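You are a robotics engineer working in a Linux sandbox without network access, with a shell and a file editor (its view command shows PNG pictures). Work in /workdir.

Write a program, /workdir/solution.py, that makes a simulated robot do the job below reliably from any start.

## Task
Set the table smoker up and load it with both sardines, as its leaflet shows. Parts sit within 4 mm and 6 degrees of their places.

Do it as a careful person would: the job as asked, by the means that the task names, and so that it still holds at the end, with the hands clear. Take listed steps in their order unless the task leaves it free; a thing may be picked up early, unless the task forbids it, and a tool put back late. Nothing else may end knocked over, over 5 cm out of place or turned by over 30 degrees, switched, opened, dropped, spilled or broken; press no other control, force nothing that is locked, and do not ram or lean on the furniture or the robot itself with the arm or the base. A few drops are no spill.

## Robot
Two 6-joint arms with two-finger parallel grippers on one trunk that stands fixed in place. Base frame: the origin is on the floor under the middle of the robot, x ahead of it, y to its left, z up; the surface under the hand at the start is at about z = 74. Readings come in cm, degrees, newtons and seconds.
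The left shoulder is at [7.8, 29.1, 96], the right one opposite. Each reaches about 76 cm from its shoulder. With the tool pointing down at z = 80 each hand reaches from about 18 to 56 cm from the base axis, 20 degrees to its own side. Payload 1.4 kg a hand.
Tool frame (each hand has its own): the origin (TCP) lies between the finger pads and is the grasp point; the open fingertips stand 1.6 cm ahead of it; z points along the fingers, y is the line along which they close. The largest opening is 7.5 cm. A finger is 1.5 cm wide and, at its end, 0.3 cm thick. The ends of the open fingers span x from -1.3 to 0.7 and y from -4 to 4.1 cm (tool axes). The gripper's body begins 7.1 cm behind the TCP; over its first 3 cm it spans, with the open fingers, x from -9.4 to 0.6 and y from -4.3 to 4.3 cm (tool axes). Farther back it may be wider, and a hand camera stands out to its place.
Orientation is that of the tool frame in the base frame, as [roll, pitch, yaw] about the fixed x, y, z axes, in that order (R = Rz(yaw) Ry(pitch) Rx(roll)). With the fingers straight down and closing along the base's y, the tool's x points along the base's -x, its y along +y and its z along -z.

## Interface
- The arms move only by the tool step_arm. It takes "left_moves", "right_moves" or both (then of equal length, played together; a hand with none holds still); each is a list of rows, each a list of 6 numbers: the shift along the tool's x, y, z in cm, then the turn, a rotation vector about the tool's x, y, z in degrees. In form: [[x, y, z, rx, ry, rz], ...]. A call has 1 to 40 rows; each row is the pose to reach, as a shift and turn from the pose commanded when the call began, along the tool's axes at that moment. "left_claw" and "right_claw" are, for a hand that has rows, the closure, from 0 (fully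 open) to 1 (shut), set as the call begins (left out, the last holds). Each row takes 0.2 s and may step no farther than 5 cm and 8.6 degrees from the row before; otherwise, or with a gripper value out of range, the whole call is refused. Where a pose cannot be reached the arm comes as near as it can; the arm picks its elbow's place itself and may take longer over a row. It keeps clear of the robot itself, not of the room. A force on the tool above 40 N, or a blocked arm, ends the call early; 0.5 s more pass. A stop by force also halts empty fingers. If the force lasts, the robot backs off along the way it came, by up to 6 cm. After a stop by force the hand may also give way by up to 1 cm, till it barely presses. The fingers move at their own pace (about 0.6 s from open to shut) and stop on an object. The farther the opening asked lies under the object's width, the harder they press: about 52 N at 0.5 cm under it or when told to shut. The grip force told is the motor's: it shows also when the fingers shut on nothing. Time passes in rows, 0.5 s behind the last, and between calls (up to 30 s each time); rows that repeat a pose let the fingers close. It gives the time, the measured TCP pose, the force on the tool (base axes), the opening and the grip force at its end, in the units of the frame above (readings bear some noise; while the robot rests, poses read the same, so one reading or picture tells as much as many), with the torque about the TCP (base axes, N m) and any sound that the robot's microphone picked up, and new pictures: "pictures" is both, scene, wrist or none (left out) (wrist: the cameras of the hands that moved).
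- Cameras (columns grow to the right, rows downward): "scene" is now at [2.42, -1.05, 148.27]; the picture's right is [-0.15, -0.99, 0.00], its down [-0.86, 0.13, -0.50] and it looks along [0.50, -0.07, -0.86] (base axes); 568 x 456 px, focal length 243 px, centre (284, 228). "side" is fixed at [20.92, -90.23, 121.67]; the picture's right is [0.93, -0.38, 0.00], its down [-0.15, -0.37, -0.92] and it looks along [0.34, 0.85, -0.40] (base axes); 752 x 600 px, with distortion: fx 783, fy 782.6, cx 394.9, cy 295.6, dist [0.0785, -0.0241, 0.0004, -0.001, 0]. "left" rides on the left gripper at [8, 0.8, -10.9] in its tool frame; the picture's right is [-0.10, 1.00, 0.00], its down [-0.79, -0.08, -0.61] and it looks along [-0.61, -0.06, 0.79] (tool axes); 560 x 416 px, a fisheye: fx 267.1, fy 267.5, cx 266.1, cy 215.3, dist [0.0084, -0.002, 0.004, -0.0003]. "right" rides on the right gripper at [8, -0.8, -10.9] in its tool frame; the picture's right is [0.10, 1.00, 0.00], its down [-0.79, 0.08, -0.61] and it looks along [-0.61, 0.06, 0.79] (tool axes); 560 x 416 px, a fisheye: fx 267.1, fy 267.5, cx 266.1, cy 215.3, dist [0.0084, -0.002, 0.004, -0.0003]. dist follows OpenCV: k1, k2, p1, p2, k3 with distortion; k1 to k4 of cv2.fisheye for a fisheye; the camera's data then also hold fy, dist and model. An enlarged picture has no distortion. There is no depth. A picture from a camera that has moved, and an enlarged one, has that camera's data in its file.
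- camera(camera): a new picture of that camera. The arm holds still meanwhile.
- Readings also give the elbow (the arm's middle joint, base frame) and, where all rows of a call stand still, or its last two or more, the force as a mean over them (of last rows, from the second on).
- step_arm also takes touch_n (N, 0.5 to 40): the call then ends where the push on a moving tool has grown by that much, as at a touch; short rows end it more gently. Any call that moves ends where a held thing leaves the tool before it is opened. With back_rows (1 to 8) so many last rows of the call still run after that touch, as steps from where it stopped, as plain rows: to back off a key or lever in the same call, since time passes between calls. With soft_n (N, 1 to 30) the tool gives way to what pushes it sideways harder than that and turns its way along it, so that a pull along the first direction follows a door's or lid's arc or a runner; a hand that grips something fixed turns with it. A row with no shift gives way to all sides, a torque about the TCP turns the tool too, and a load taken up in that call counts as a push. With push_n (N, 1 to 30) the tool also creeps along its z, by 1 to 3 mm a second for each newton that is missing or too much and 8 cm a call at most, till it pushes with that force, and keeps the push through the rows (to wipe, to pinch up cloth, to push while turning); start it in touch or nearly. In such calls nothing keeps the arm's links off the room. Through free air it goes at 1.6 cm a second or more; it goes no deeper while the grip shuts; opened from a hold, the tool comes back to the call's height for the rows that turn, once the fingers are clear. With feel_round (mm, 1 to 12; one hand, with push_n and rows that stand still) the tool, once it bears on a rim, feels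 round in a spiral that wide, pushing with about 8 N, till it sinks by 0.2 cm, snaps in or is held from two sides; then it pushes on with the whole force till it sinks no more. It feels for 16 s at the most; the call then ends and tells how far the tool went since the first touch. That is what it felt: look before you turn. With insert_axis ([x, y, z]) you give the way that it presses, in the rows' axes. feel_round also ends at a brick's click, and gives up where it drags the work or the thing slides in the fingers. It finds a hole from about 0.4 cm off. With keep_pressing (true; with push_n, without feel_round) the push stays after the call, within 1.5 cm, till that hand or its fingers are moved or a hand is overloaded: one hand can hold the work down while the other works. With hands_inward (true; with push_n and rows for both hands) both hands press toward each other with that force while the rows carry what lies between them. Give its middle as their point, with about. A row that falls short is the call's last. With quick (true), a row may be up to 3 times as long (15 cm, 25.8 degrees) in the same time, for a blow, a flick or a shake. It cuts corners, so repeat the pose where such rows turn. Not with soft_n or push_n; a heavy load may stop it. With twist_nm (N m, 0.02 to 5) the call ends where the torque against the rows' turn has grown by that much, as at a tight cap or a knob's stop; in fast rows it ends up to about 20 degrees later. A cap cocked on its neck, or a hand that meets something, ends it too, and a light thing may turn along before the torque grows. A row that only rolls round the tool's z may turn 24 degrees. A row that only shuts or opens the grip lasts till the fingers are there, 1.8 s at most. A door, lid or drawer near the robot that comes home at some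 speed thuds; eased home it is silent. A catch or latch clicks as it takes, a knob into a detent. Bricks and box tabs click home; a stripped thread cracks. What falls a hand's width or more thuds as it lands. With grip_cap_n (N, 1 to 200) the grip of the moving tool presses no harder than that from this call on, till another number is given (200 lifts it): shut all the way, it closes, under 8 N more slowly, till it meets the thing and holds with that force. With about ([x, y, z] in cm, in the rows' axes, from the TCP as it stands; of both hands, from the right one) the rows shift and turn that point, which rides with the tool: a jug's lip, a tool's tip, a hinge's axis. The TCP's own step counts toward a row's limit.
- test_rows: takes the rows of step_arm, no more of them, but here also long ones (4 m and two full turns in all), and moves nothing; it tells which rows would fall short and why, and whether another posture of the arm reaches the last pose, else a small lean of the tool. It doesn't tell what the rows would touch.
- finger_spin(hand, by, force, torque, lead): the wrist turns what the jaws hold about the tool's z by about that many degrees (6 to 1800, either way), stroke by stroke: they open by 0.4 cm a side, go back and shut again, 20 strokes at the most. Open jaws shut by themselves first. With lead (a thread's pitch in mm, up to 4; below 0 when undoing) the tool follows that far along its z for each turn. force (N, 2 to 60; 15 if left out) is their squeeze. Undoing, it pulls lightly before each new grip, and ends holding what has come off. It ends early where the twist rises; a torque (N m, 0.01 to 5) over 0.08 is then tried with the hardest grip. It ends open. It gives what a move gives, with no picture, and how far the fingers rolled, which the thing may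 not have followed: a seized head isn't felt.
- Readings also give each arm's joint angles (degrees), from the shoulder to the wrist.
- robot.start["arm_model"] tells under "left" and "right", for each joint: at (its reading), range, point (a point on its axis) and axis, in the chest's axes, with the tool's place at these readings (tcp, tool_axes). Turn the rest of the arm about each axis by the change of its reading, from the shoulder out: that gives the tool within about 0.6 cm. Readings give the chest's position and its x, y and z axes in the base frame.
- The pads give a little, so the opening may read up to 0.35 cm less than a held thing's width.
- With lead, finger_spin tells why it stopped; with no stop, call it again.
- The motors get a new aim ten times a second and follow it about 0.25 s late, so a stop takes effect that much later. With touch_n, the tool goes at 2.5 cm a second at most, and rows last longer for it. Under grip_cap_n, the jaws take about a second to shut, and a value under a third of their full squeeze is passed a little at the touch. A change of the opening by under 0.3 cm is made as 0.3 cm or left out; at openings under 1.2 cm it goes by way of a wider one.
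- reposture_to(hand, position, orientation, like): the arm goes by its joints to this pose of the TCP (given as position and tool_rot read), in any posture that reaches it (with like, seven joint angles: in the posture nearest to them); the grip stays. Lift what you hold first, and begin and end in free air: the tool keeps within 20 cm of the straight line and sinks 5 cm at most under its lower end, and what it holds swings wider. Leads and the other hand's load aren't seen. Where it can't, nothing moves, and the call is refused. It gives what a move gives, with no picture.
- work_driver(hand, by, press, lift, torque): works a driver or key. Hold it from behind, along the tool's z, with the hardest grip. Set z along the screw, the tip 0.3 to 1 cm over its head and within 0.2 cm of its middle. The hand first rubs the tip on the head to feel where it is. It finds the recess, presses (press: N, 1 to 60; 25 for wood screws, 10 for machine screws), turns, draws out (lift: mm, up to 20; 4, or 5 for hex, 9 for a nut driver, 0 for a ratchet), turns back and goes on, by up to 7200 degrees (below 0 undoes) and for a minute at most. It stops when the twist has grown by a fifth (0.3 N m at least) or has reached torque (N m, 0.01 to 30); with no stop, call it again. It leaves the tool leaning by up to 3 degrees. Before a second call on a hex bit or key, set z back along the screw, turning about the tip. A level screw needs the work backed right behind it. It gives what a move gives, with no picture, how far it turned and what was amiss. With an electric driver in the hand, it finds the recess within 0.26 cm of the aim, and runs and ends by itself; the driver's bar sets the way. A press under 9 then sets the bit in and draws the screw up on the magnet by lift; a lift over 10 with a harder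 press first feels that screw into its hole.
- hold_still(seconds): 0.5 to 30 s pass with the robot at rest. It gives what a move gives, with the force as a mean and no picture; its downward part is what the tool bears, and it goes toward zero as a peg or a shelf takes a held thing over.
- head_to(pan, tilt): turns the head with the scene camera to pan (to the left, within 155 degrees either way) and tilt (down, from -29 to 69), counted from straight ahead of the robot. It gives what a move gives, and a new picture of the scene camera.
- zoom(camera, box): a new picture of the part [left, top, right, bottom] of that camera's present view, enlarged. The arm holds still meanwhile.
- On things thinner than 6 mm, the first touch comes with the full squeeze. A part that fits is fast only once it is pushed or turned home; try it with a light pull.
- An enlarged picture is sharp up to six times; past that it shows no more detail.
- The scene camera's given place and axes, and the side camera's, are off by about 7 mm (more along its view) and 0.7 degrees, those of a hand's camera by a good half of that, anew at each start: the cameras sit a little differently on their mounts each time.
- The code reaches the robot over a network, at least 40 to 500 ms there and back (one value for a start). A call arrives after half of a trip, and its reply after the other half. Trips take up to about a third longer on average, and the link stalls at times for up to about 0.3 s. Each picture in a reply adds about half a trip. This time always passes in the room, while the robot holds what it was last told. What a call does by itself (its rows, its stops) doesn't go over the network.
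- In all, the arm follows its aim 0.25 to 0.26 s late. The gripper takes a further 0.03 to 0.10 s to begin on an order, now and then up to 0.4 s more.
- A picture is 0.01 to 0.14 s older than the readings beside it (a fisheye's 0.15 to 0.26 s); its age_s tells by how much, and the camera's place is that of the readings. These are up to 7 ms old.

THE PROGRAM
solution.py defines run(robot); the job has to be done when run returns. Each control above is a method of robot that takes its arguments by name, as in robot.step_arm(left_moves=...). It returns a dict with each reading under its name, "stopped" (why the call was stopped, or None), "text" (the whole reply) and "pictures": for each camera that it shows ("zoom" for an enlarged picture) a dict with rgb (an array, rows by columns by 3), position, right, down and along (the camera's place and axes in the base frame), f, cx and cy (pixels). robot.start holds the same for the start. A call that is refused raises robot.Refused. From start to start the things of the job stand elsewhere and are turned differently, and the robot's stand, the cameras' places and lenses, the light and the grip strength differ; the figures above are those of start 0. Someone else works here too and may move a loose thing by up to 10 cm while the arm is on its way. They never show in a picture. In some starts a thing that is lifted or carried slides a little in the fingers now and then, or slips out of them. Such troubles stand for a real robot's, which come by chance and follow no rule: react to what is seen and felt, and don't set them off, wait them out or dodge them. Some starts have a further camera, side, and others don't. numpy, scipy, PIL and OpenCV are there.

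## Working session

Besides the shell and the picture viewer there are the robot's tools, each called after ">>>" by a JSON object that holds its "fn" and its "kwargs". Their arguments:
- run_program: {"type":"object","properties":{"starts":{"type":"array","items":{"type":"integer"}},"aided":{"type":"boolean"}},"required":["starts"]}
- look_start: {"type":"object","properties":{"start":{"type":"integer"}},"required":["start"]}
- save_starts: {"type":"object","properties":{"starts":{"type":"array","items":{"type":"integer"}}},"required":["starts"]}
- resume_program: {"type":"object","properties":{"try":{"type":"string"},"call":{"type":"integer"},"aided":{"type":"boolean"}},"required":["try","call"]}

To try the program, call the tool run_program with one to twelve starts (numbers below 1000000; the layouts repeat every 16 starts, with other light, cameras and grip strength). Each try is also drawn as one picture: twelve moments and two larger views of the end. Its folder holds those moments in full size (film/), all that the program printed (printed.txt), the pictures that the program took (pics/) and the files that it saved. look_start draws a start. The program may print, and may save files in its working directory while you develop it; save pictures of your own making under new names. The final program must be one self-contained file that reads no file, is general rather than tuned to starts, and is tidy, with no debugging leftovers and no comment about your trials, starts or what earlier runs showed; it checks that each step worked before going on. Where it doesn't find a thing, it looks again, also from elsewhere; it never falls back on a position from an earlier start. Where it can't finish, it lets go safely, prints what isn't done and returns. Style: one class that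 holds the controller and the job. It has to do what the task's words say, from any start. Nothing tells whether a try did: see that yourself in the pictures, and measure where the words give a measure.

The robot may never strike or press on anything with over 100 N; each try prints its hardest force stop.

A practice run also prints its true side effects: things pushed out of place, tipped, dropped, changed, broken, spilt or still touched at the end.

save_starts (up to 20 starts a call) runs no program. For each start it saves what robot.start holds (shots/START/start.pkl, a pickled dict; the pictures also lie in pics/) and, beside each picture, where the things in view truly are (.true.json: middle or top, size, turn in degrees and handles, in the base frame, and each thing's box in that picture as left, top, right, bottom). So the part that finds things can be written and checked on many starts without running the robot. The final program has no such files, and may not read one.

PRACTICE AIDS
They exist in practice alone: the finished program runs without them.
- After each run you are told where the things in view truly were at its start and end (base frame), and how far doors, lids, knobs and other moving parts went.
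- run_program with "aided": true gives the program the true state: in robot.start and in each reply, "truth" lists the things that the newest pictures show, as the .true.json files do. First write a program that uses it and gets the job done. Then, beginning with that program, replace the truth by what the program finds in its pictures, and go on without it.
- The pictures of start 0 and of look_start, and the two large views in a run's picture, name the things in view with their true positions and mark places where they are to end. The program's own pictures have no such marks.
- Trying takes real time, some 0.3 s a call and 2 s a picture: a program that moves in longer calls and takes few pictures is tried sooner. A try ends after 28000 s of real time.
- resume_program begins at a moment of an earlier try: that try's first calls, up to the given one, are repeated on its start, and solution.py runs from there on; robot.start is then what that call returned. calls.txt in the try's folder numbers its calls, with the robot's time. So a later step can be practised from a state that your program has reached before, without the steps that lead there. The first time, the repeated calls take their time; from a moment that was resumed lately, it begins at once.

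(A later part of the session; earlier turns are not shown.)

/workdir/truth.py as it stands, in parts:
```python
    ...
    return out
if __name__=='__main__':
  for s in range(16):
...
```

View /workdir/v/leaf.png

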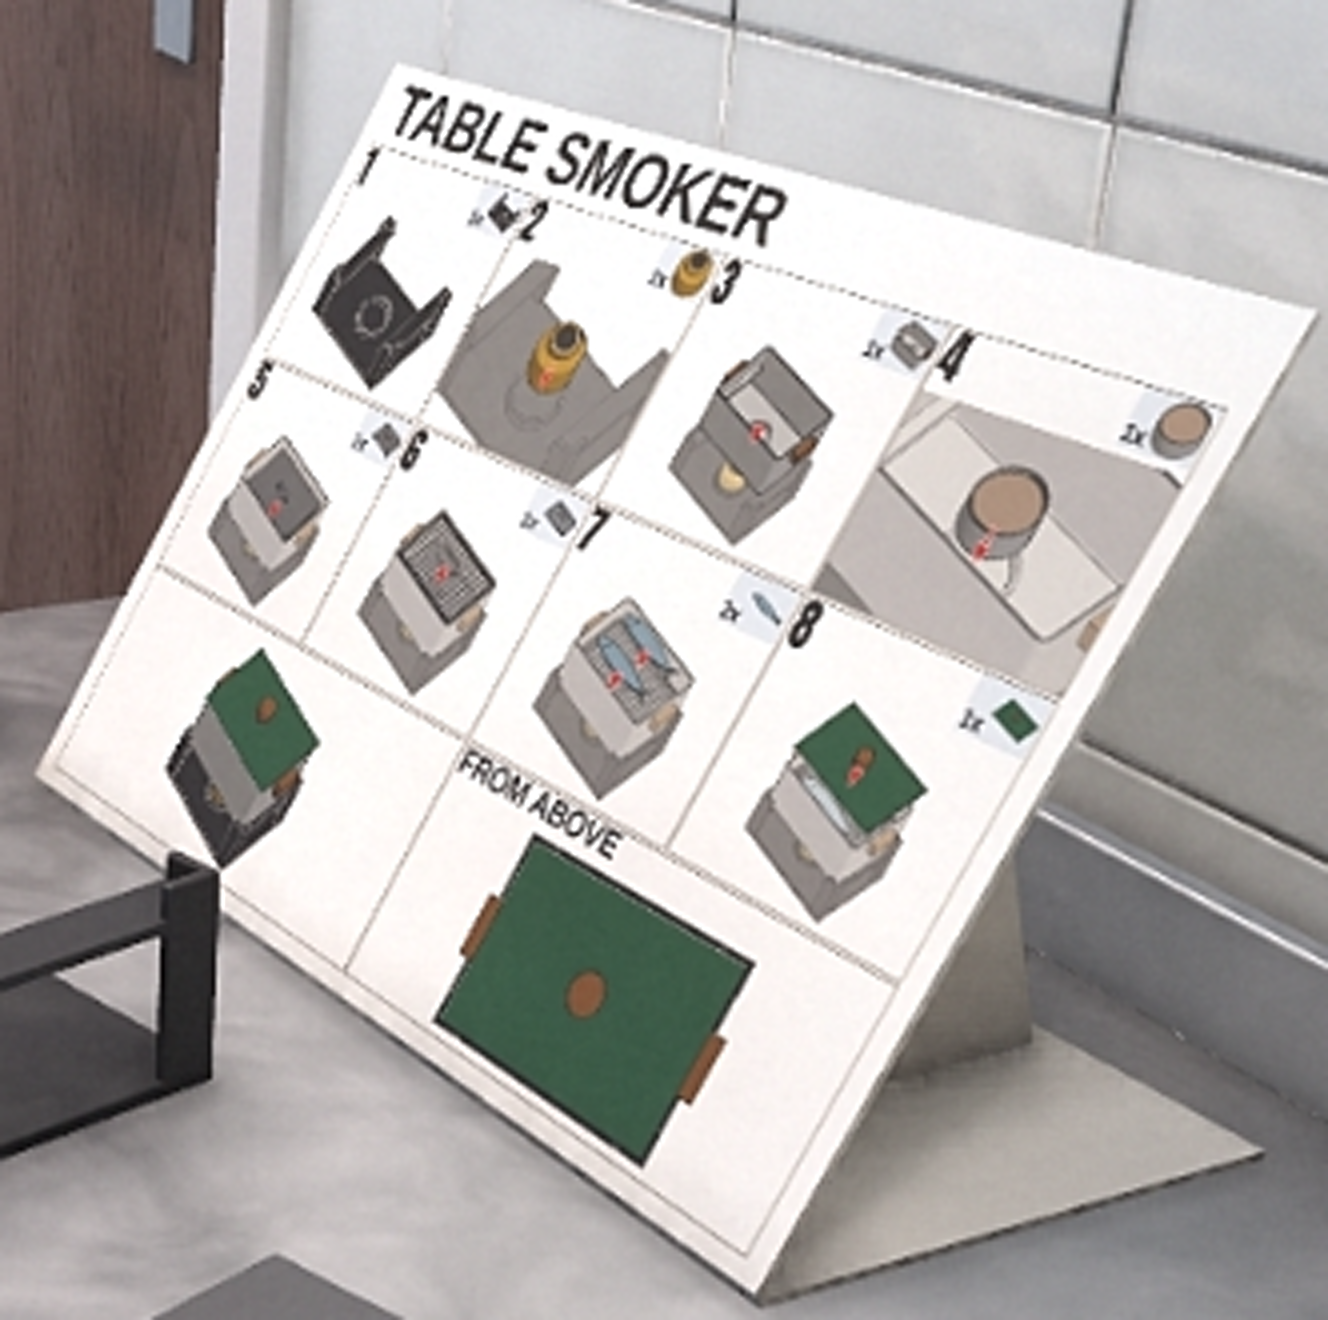

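View /workdir/v/sc0.png

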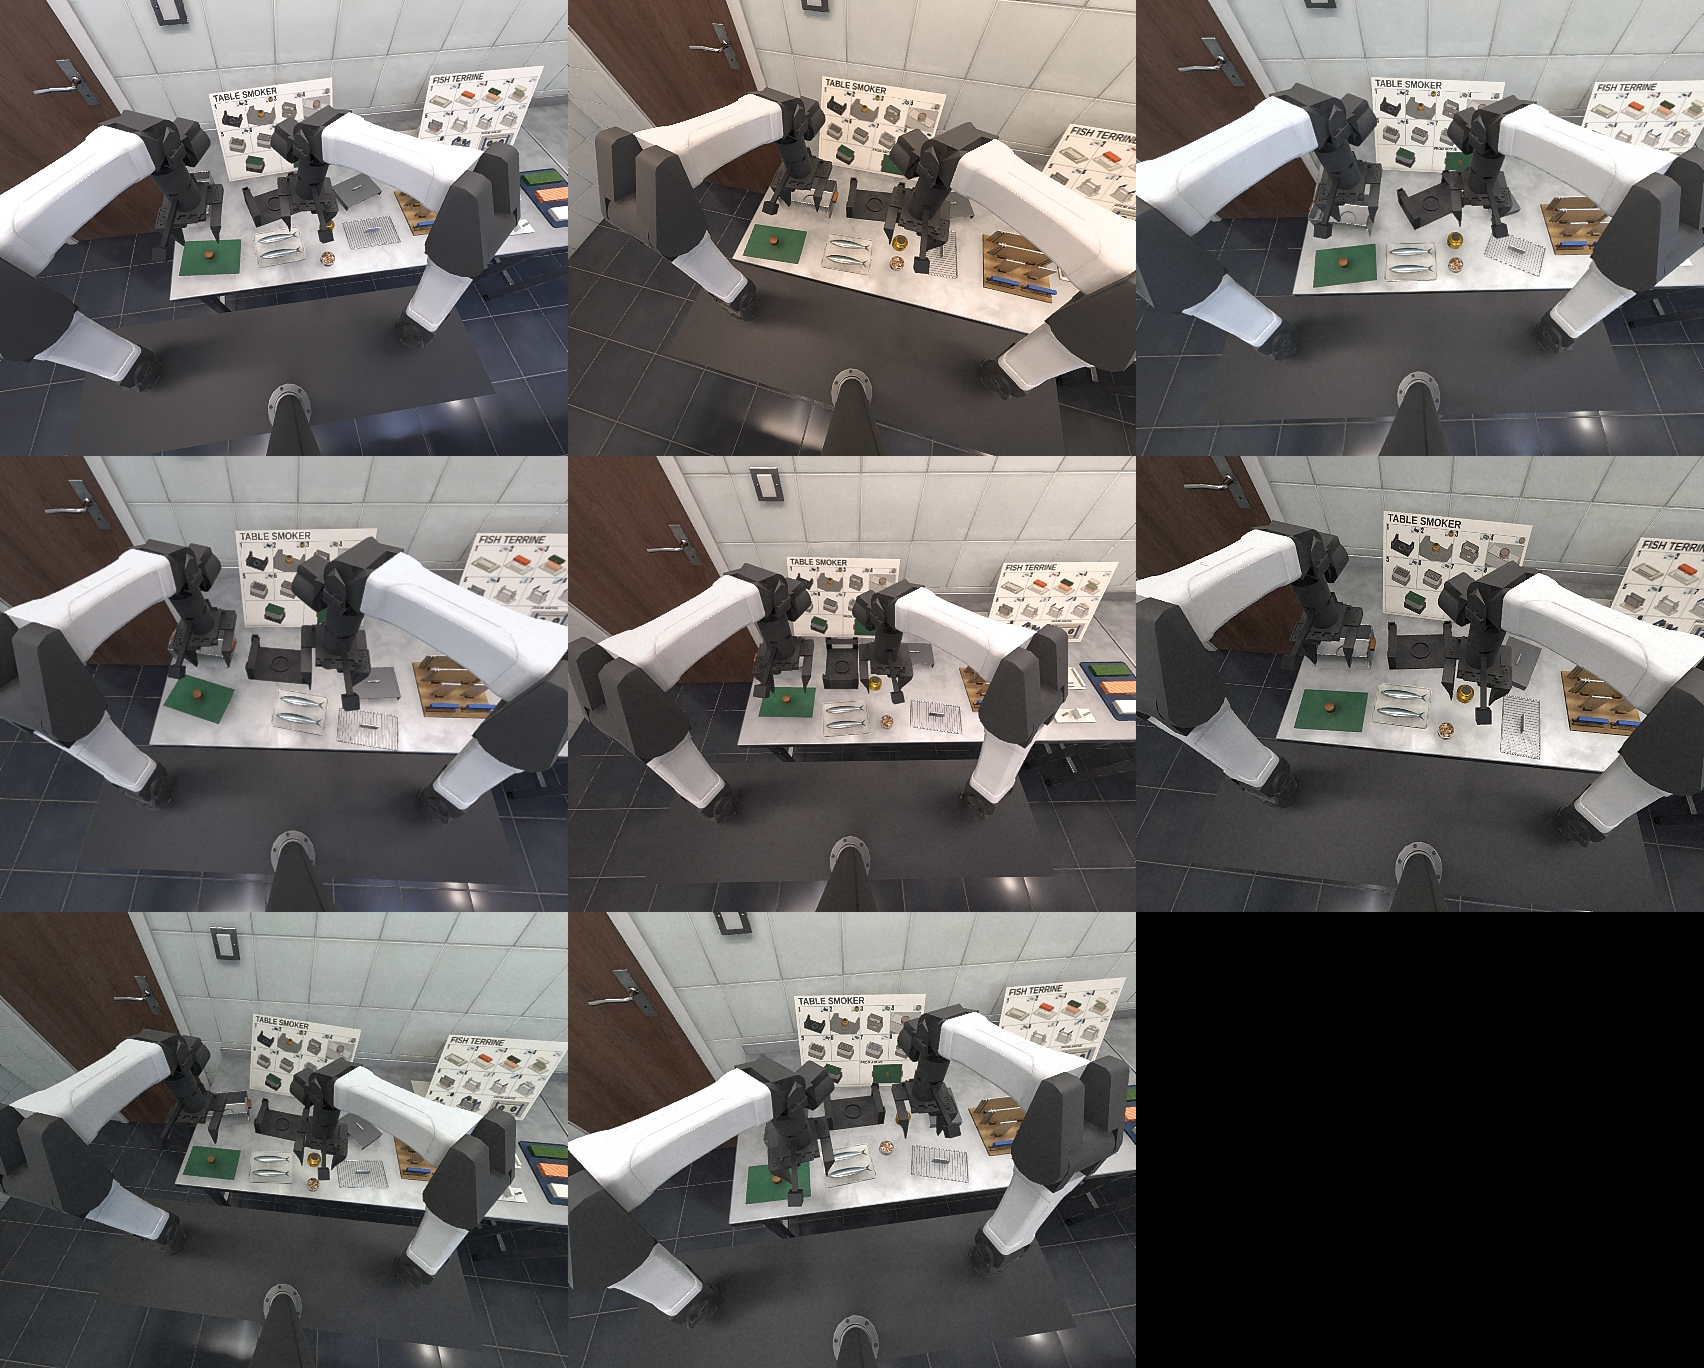

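View /workdir/v/sc1.png

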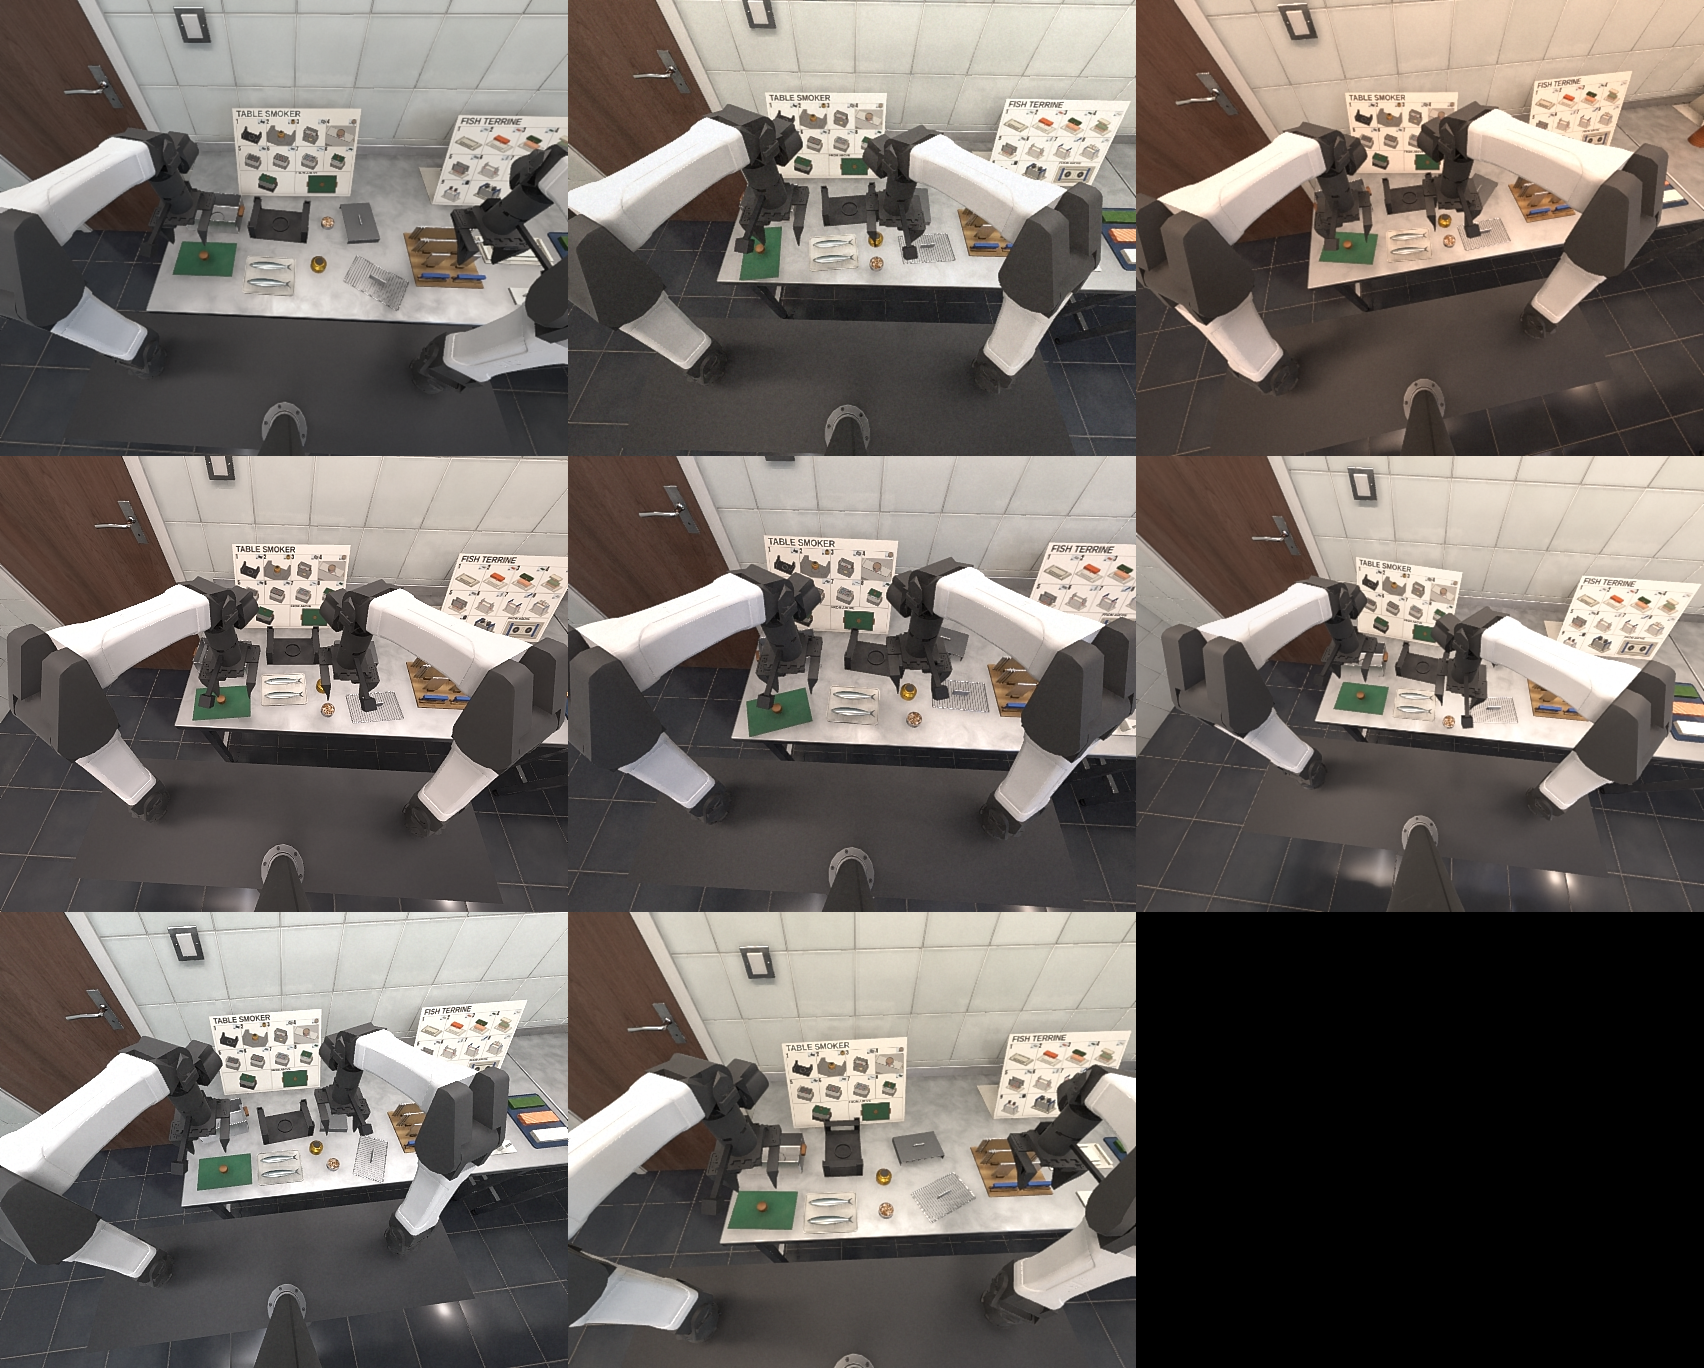

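```bash
cd /workdir; cat > solution.py <<'E'
import numpy as np, pickle
from scipy.spatial.transform import Rotation as Ro
def proj(c,P):
    d=np.asarray(P,float)-c['position']
    return np.array([c['cx']+c['f']*(d@c['right'])/(d@c['along']), c['cy']+c['f']*(d@c['down'])/(d@c['along'])])
def run(robot):
    s=robot.start
    n=12
    L=[[0,25*(i+1)/n,-5*(i+1)/n,0,0,0] for i in range(n)]
    R=[[0,-35*(i+1)/n,-8*(i+1)/n,0,0,0] for i in range(n)]
    r=robot.step_arm(left_moves=L,right_moves=R,pictures='scene')
    print(r['text']); print(list(r))
    T=s['truth']
    print(T)
    cams={'scene':r['pictures']['scene'],'side':s['pictures']['side']}
    things=T['things'] if isinstance(T,dict) else T
    for cn,c in cams.items():
        for t in things:
            if t['name'] in('sardine',) : continue
            u=proj(c,t['centre']); d=np.linalg.norm(np.array(t['centre'])-c['position'])
            h=max(max(t['size'])*0.65*c['f']/d,20)
            H,W=c['rgb'].shape[:2]
            box=[int(max(0,u[0]-h)),int(max(0,u[1]-h*.8)),int(min(W,u[0]+h)),int(min(H,u[1]+h*.8))]
            try:
                z=robot.zoom(camera=cn,box=box)
                p=z['pictures']['zoom']
                print(cn,t['name'],box,{k:(v.shape if k=='rgb' else v) for k,v in p.items()})
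            except Exception as e: print(cn,t['name'],box,e)
    print(z['text'])
    for box in ([205,75,340,185],[210,90,275,135],[270,85,335,130],[210,115,275,160],[270,110,335,155],[215,140,335,185]):
        robot.zoom(camera='scene',box=box)
    for box in ([480,120,620,240],[580,140,740,270],[460,180,600,300],[540,210,700,330],[500,270,660,400]):
        robot.zoom(camera='side',box=box)
    print(robot.test_rows(left_moves=[[-30,-40,10,0,0,0]])['text'])
E
```

```text
(no output)
```

>>> {"fn": "run_program", "kwargs": {"starts": [0], "aided": true}}

```text
start 0: the program ran to its end; ended at 10 s after 29 calls; force stops 0; side effects: none; picture: runs/002_start0/film.png
truly, at the start (base frame, cm): smoker stand middle [54.5, -3.7, 77.7], turned 105.0 degrees; spirit burner middle [42.4, -20.0, 75.8], turned -109.0 degrees; smoke pan middle [58.3, 24.1, 77.9], turned -1.0 degrees; wood chip cup middle [30.6, -17.7, 75.0], turned -75.0 degrees; drip plate middle [55.8, -34.2, 75.7], turned -70.0 degrees; wire rack middle [38.6, -34.7, 75.5], turned 91.0 degrees; sardine middle [34.7, -3.1, 75.2], turned -87.0 degrees; sardine middle [40.3, -2.8, 75.2], turned -87.0 degrees; smoker lid middle [36.6, 19.3, 75.9], turned -96.0 degrees; sardine tray middle [37.5, -2.9, 74.4], turned -87.0 degrees
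truly, at the end (base frame, cm): smoker stand middle [54.5, -3.7, 77.7], turned 105.0 degrees; spirit burner middle [42.4, -20.0, 75.8], turned -109.0 degrees; smoke pan middle [58.3, 24.1, 77.9], turned -1.0 degrees; wood chip cup middle [30.6, -17.7, 75.0], turned -75.0 degrees; drip plate middle [55.8, -34.2, 75.7], turned -70.0 degrees; wire rack middle [38.6, -34.7, 75.5], turned 91.0 degrees; sardine middle [34.7, -3.1, 75.2], turned -87.0 degrees; sardine middle [40.3, -2.8, 75.2], turned -87.0 degrees; smoker lid middle [36.6, 19.3, 75.9], turned -96.0 degrees; wall clamp middle [37.4, -53.3, 76.5], turned 0.0 degrees; end wall middle [42.2, -54.0, 78.5], turned -90.0 degrees; long wall middle [47.0, -58.5, 78.5], turned -90.0 degrees; end wall middle [42.2, -63.0, 78.5], turned -90.0 degrees; wall clamp middle [37.4, -63.7, 76.5], turned 0.0 degrees; draining rack middle [44.6, -58.5, 75.0], turned -90.0 degrees; long wall middle [51.8, -58.5, 78.5], turned -90.0 degrees
 20.92, -90.23, 121.67]), 'right': array([ 0.927, -0.375,  0.   ]), 'down': array([-0.1502, -0.3713, -0.9163]), 'along': array([ 0.3436,  0.8494, -0.4005]), 'f': 3009.4, 'cx': 417.5, 'cy': 209.7, 'age_s': 0.051, 'rgb': (599, 752, 3)}
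side spirit burner [306, 388, 365, 435] {'position': array([ 20.92, -90.23, 121.67]), 'right': array([ 0.927, -0.375,  0.   ]), 'down': array([-0.1502, -0.3713, -0.9163]), 'along': array([ 0.3436,  0.8494, -0.4005]), 'f': 9989.7, 'cx': 1131.6, 'cy': -1176.3, 'age_s': 0.064, 'rgb': (599, 752, 3)}
side smoke pan [260, 179, 428, 314] {'position': array([ 20.92, -90.23, 121.67]), 'right': array([ 0.927, -0.375,  0.   ]), 'down': array([-0.1502, -0.3713, -0.9163]), 'along': array([ 0.3436,  0.8494, -0.4005]), 'f': 3477.0, 'cx': 600.9, 'cy': 517.2, 'age_s': 0.087, 'rgb': (599, 752, 3)}
side wood chip cup [197, 409, 250, 451] {'position': array([ 20.92, -90.23, 121.67]), 'right': array([ 0.927, -0.375,  0.   ]), 'down': array([-0.1502, -0.3713, -0.9163]), 'along': array([ 0.3436,  0.8494, -0.4005]), 'f': 11187.8, 'cx': 2807.9, 'cy': -1609.3, 'age_s': 0.094, 'rgb': (599, 752, 3)}
side drip plate [411, 379, 605, 534] {'position': array([ 20.92, -90.23, 121.67]), 'right': array([ 0.927, -0.375,  0.   ]), 'down': array([-0.1502, -0.3713, -0.9163]), 'along': array([ 0.3436,  0.8494, -0.4005]), 'f': 3049.6, 'cx': -62.2, 'cy': -323.1, 'age_s': 0.08, 'rgb': (599, 752, 3)}
side wire rack [227, 408, 465, 598] {'position': array([ 20.92, -90.23, 121.67]), 'right': array([ 0.927, -0.375,  0.   ]), 'down': array([-0.1502, -0.3713, -0.9163]), 'along': array([ 0.3436,  0.8494, -0.4005]), 'f': 2486.1, 'cx': 529.8, 'cy': -352.8, 'age_s': 0.053, 'rgb': (599, 752, 3)}
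side smoker lid [137, 224, 296, 352] {'position': array([ 20.92, -90.23, 121.67]), 'right': array([ 0.927, -0.375,  0.   ]), 'down': array([-0.1502, -0.3713, -0.9163]), 'along': array([ 0.3436,  0.8494, -0.4005]), 'f': 3669.3, 'cx': 1205.9, 'cy': 335.0, 'age_s': 0.057, 'rgb': (599, 752, 3)}
side sardine tray [176, 297, 338, 426] {'position': array([ 20.92, -90.23, 121.67]), 'right': array([ 0.927, -0.375,  0.   ]), 'down': array([-0.1502, -0.3713, -0.9163]), 'along': array([ 0.3436,  0.8494, -0.4005]), 'f': 3645.8, 'cx': 1014.2, 'cy': -6.6, 'age_s': 0.07, 'rgb': (599, 752, 3)}
4.66 times; it has an f, cx and cy of its own
left hand would fall short: row 1 (row 1: joint 4 at its end (1 is at the shoulder); short by 31.2 cm and 0.0 degrees; no clear posture reaches the last pose from here)
```

```bash
cd /workdir; ls runs/002_start0 runs/002_start0/pics runs/002_start0/film| tr '\n' ' '; head -c 2500 runs/002_start0/printed.txt; echo; head -5 runs/002_start0/calls.txt | cut -c1-300; tail -3 runs/002_start0/printed.txt | cut -c1-500
```

```text
runs/002_start0: calls.txt film film.png pics printed.txt solution.py  runs/002_start0/film: 00_0s.png 01_0s.png 02_3s.png 03_3s.png 04_3s.png 05_3s.png 06_8s.png 07_8s.png 08_8s.png 09_8s.png 10_10s.png 11_10s.png  runs/002_start0/pics: 000_left.json 000_left.png 000_right.json 000_right.png 000_scene.json 000_scene.png 000_side.json 000_side.png 001_scene.json 001_scene.png 002_zoom.json 002_zoom.png 003_zoom.json 003_zoom.png 004_zoom.json 004_zoom.png 005_zoom.json 005_zoom.png 006_zoom.json 006_zoom.png 007_zoom.json 007_zoom.png 008_zoom.json 008_zoom.png 009_zoom.json 009_zoom.png 010_zoom.json 010_zoom.png 011_zoom.json 011_zoom.png 012_zoom.json 012_zoom.png 013_zoom.json 013_zoom.png 014_zoom.json 014_zoom.png 015_zoom.json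 015_zoom.png 016_zoom.json 016_zoom.png 017_zoom.json 017_zoom.png 018_zoom.json 018_zoom.png 019_zoom.json 019_zoom.png 021_zoom.json 021_zoom.png 022_zoom.json 022_zoom.png 023_zoom.json 023_zoom.png 024_zoom.json 024_zoom.png 025_zoom.json 025_zoom.png 026_zoom.json 026_zoom.png 027_zoom.json 027_zoom.png 028_zoom.json 028_zoom.png 029_zoom.json 029_zoom.png clock: 2.7
left_position: [29.8, 34.74, 103.02]
left_tool_rot: [-180.0, -0.3, -179.3]
left_wrist_force: [-1.6, -2.3, -1.9]
left_moment: [0.07, -0.02, 0.07]
left_opening: 7.5
left_grip_force: 0.1
left_joint angles: [-9.6, 4.2, 0.0, 88.8, 87.2, 90.1, -8.9]
left_elbow: [9.91, 30.71, 122.29]
left hand out of reach, approached as far as the arm can: row 10 (row 10: joint 4 at its end (1 is at the shoulder); short by 1.2 cm and 0.0 degrees)
right_position: [31.85, -38.11, 102.83]
right_tool_rot: [-179.9, 0.5, 179.2]
right_wrist_force: [-5.3, 1.8, -3.2]
right_moment: [-0.07, -0.07, -0.02]
right_opening: 7.5
right_grip_force: 0.1
right_joint angles: [-15.1, 9.6, 0.0, 83.1, 86.9, 90.0, -14.3]
right_elbow: [12.2, -31.71, 122.01]
right hand out of reach, approached as far as the arm can: row 10 (row 10: joint 4 at its end (1 is at the shoulder); short by 1.1 cm and 0.0 degrees)
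left joints allow a turn about the tool's z of: [100.0, -120.0]
right joints allow a turn about the tool's z of: [140.0, -100.0]
chest position: [-0.0, -0.0, 96.0]
chest axes: [[1.0, 0.0, 0.0], [0.0, 1.0, 0.0], [0.0, 0.0, 1.0]]
head pan, tilt: [-8.4, 59.8]
['stopped', 'text', 'clock', 'left_position', 'left_tool_rot', 'left_wrist_force', 'left_moment', 'left_opening', 'left_grip_force', 'left_joint angles', 'left_elbow', 'left hand out of reach, approached as far as the arm can', 'right_position', 'right_tool_rot', 'right_wrist_force', 'right_moment', 'right_opening', 'right_grip_force', 'right_joint angles', 'right_elbow', 'right hand out of reach, approached as far as the arm can', "left joints allow a turn about the tool's z of", "right joints allow a turn about the tool's z of", 'chest position', 'chest axes', 'head pan, tilt', 'truth', 'pictures']
[{'name': 'smoker stand', 'centre': [54.5, -3.7, 77.7], 'size': [19.6, 12.8, 7.4], 'yaw': 105.0, 'tilt': 0, 'foot_top_z': [74.0, 81.4]}, {'name': 'spirit burner', 'centre': [42.4, -20.0, 75.8], 'size': [5.0, 5.0, 3.6], 'yaw': -109.0, 'tilt': 0, 'foot_top_z': [74.0, 77.6]}, {'name': 'smoke pan', 'centre': [58.3, 24.1, 77.9], 'size': [21.2, 11.6, 7.8], 'yaw': -1.0, 'tilt': 0, 'foot_top_z': [74.0, 81.8]}, {'name': 'wood chip cup', 'centre': [30.6, -17.7, 75.0], 'size': [4.5, 4.5, 2.0], 'yaw': -75.0, 'tilt': 0, 'foot_top_z': [74.0, 76.0]}, {'name': 'drip plate', 'centre': [55.8, -34.2, 75.7], 'size': [15.3, 10.6, 3.4], 'yaw': -70.0, 'tilt': 0, 'foot_top_z': [74.0, 77.4]}, {'name': 'wire rack', 'centre': [38.6, -34.7, 75.5], 'size': [17.4, 10.6, 3.0]
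1 2.7 s step_arm
2 2.9 s zoom
3 3.2 s zoom
4 3.4 s zoom
5 3.7 s zoom
side sardine tray [176, 297, 338, 426] {'position': array([ 20.92, -90.23, 121.67]), 'right': array([ 0.927, -0.375,  0.   ]), 'down': array([-0.1502, -0.3713, -0.9163]), 'along': array([ 0.3436,  0.8494, -0.4005]), 'f': 3645.8, 'cx': 1014.2, 'cy': -6.6, 'age_s': 0.07, 'rgb': (599, 752, 3)}
4.66 times; it has an f, cx and cy of its own
left hand would fall short: row 1 (row 1: joint 4 at its end (1 is at the shoulder); short by 31.2 cm and 0.0 degrees; no clear posture reaches the last pose from here)
```

View /workdir/runs/002_start0/film.png

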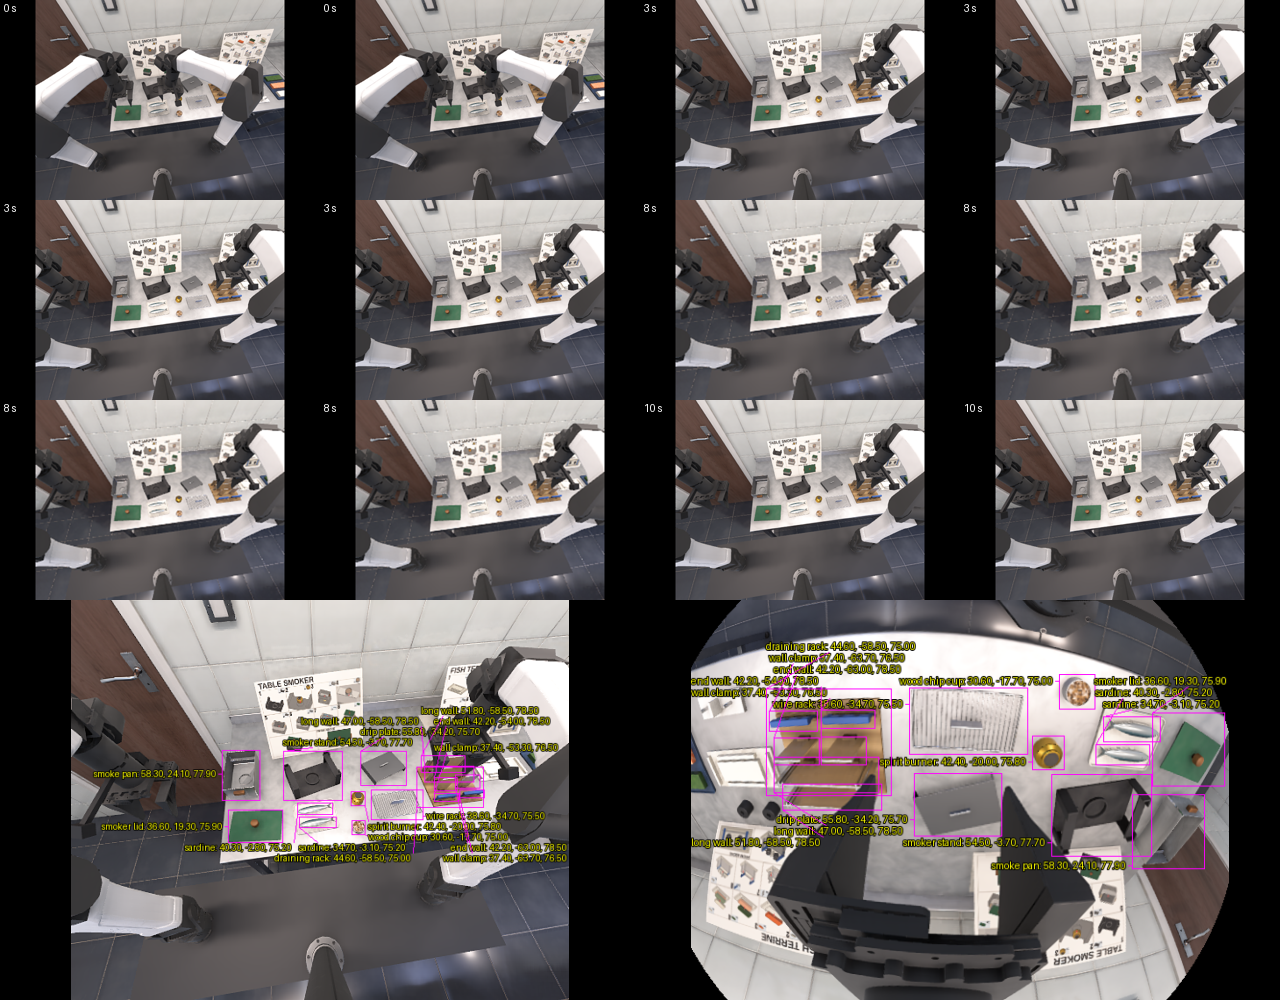

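```bash
cd /workdir; cat > mont.py <<'E'
import cv2,numpy as np,sys
def mont(files,out,cols=3,w=568,h=456):
    ims=[]
    for f in files:
        im=cv2.imread(f) if isinstance(f,str) else f
        s=min(w/im.shape[1],h/im.shape[0]); im=cv2.resize(im,None,fx=s,fy=s,interpolation=cv2.INTER_AREA if s<1 else cv2.INTER_CUBIC)
        t=np.zeros((h,w,3),np.uint8); t[:im.shape[0],:im.shape[1]]=im[:h,:w]
        if isinstance(f,str): cv2.putText(t,f.split('/')[-1][:-4],(4,14),0,.45,(0,255,255),1)
        ims.append(t)
    while len(ims)%cols: ims.append(ims[0]*0)
    cv2.imwrite(out,np.vstack([np.hstack(ims[i:i+cols]) for i in range(0,len(ims),cols)]))
if __name__=='__main__':
    mont(sys.argv[5:],sys.argv[1],int(sys.argv[2]),int(sys.argv[3]),int(sys.argv[4]))
E
P=runs/002_start0/pics; python3 mont.py v/a.png 3 568 456 $P/00[2-9]_zoom.png; python3 mont.py v/b.png 3 600 480 $P/01[0-7]_zoom.png;  python3 mont.py v/c.png 2 700 500 $P/019_zoom.png $P/02[1-3]_zoom.png
```

```text
(no output)
```

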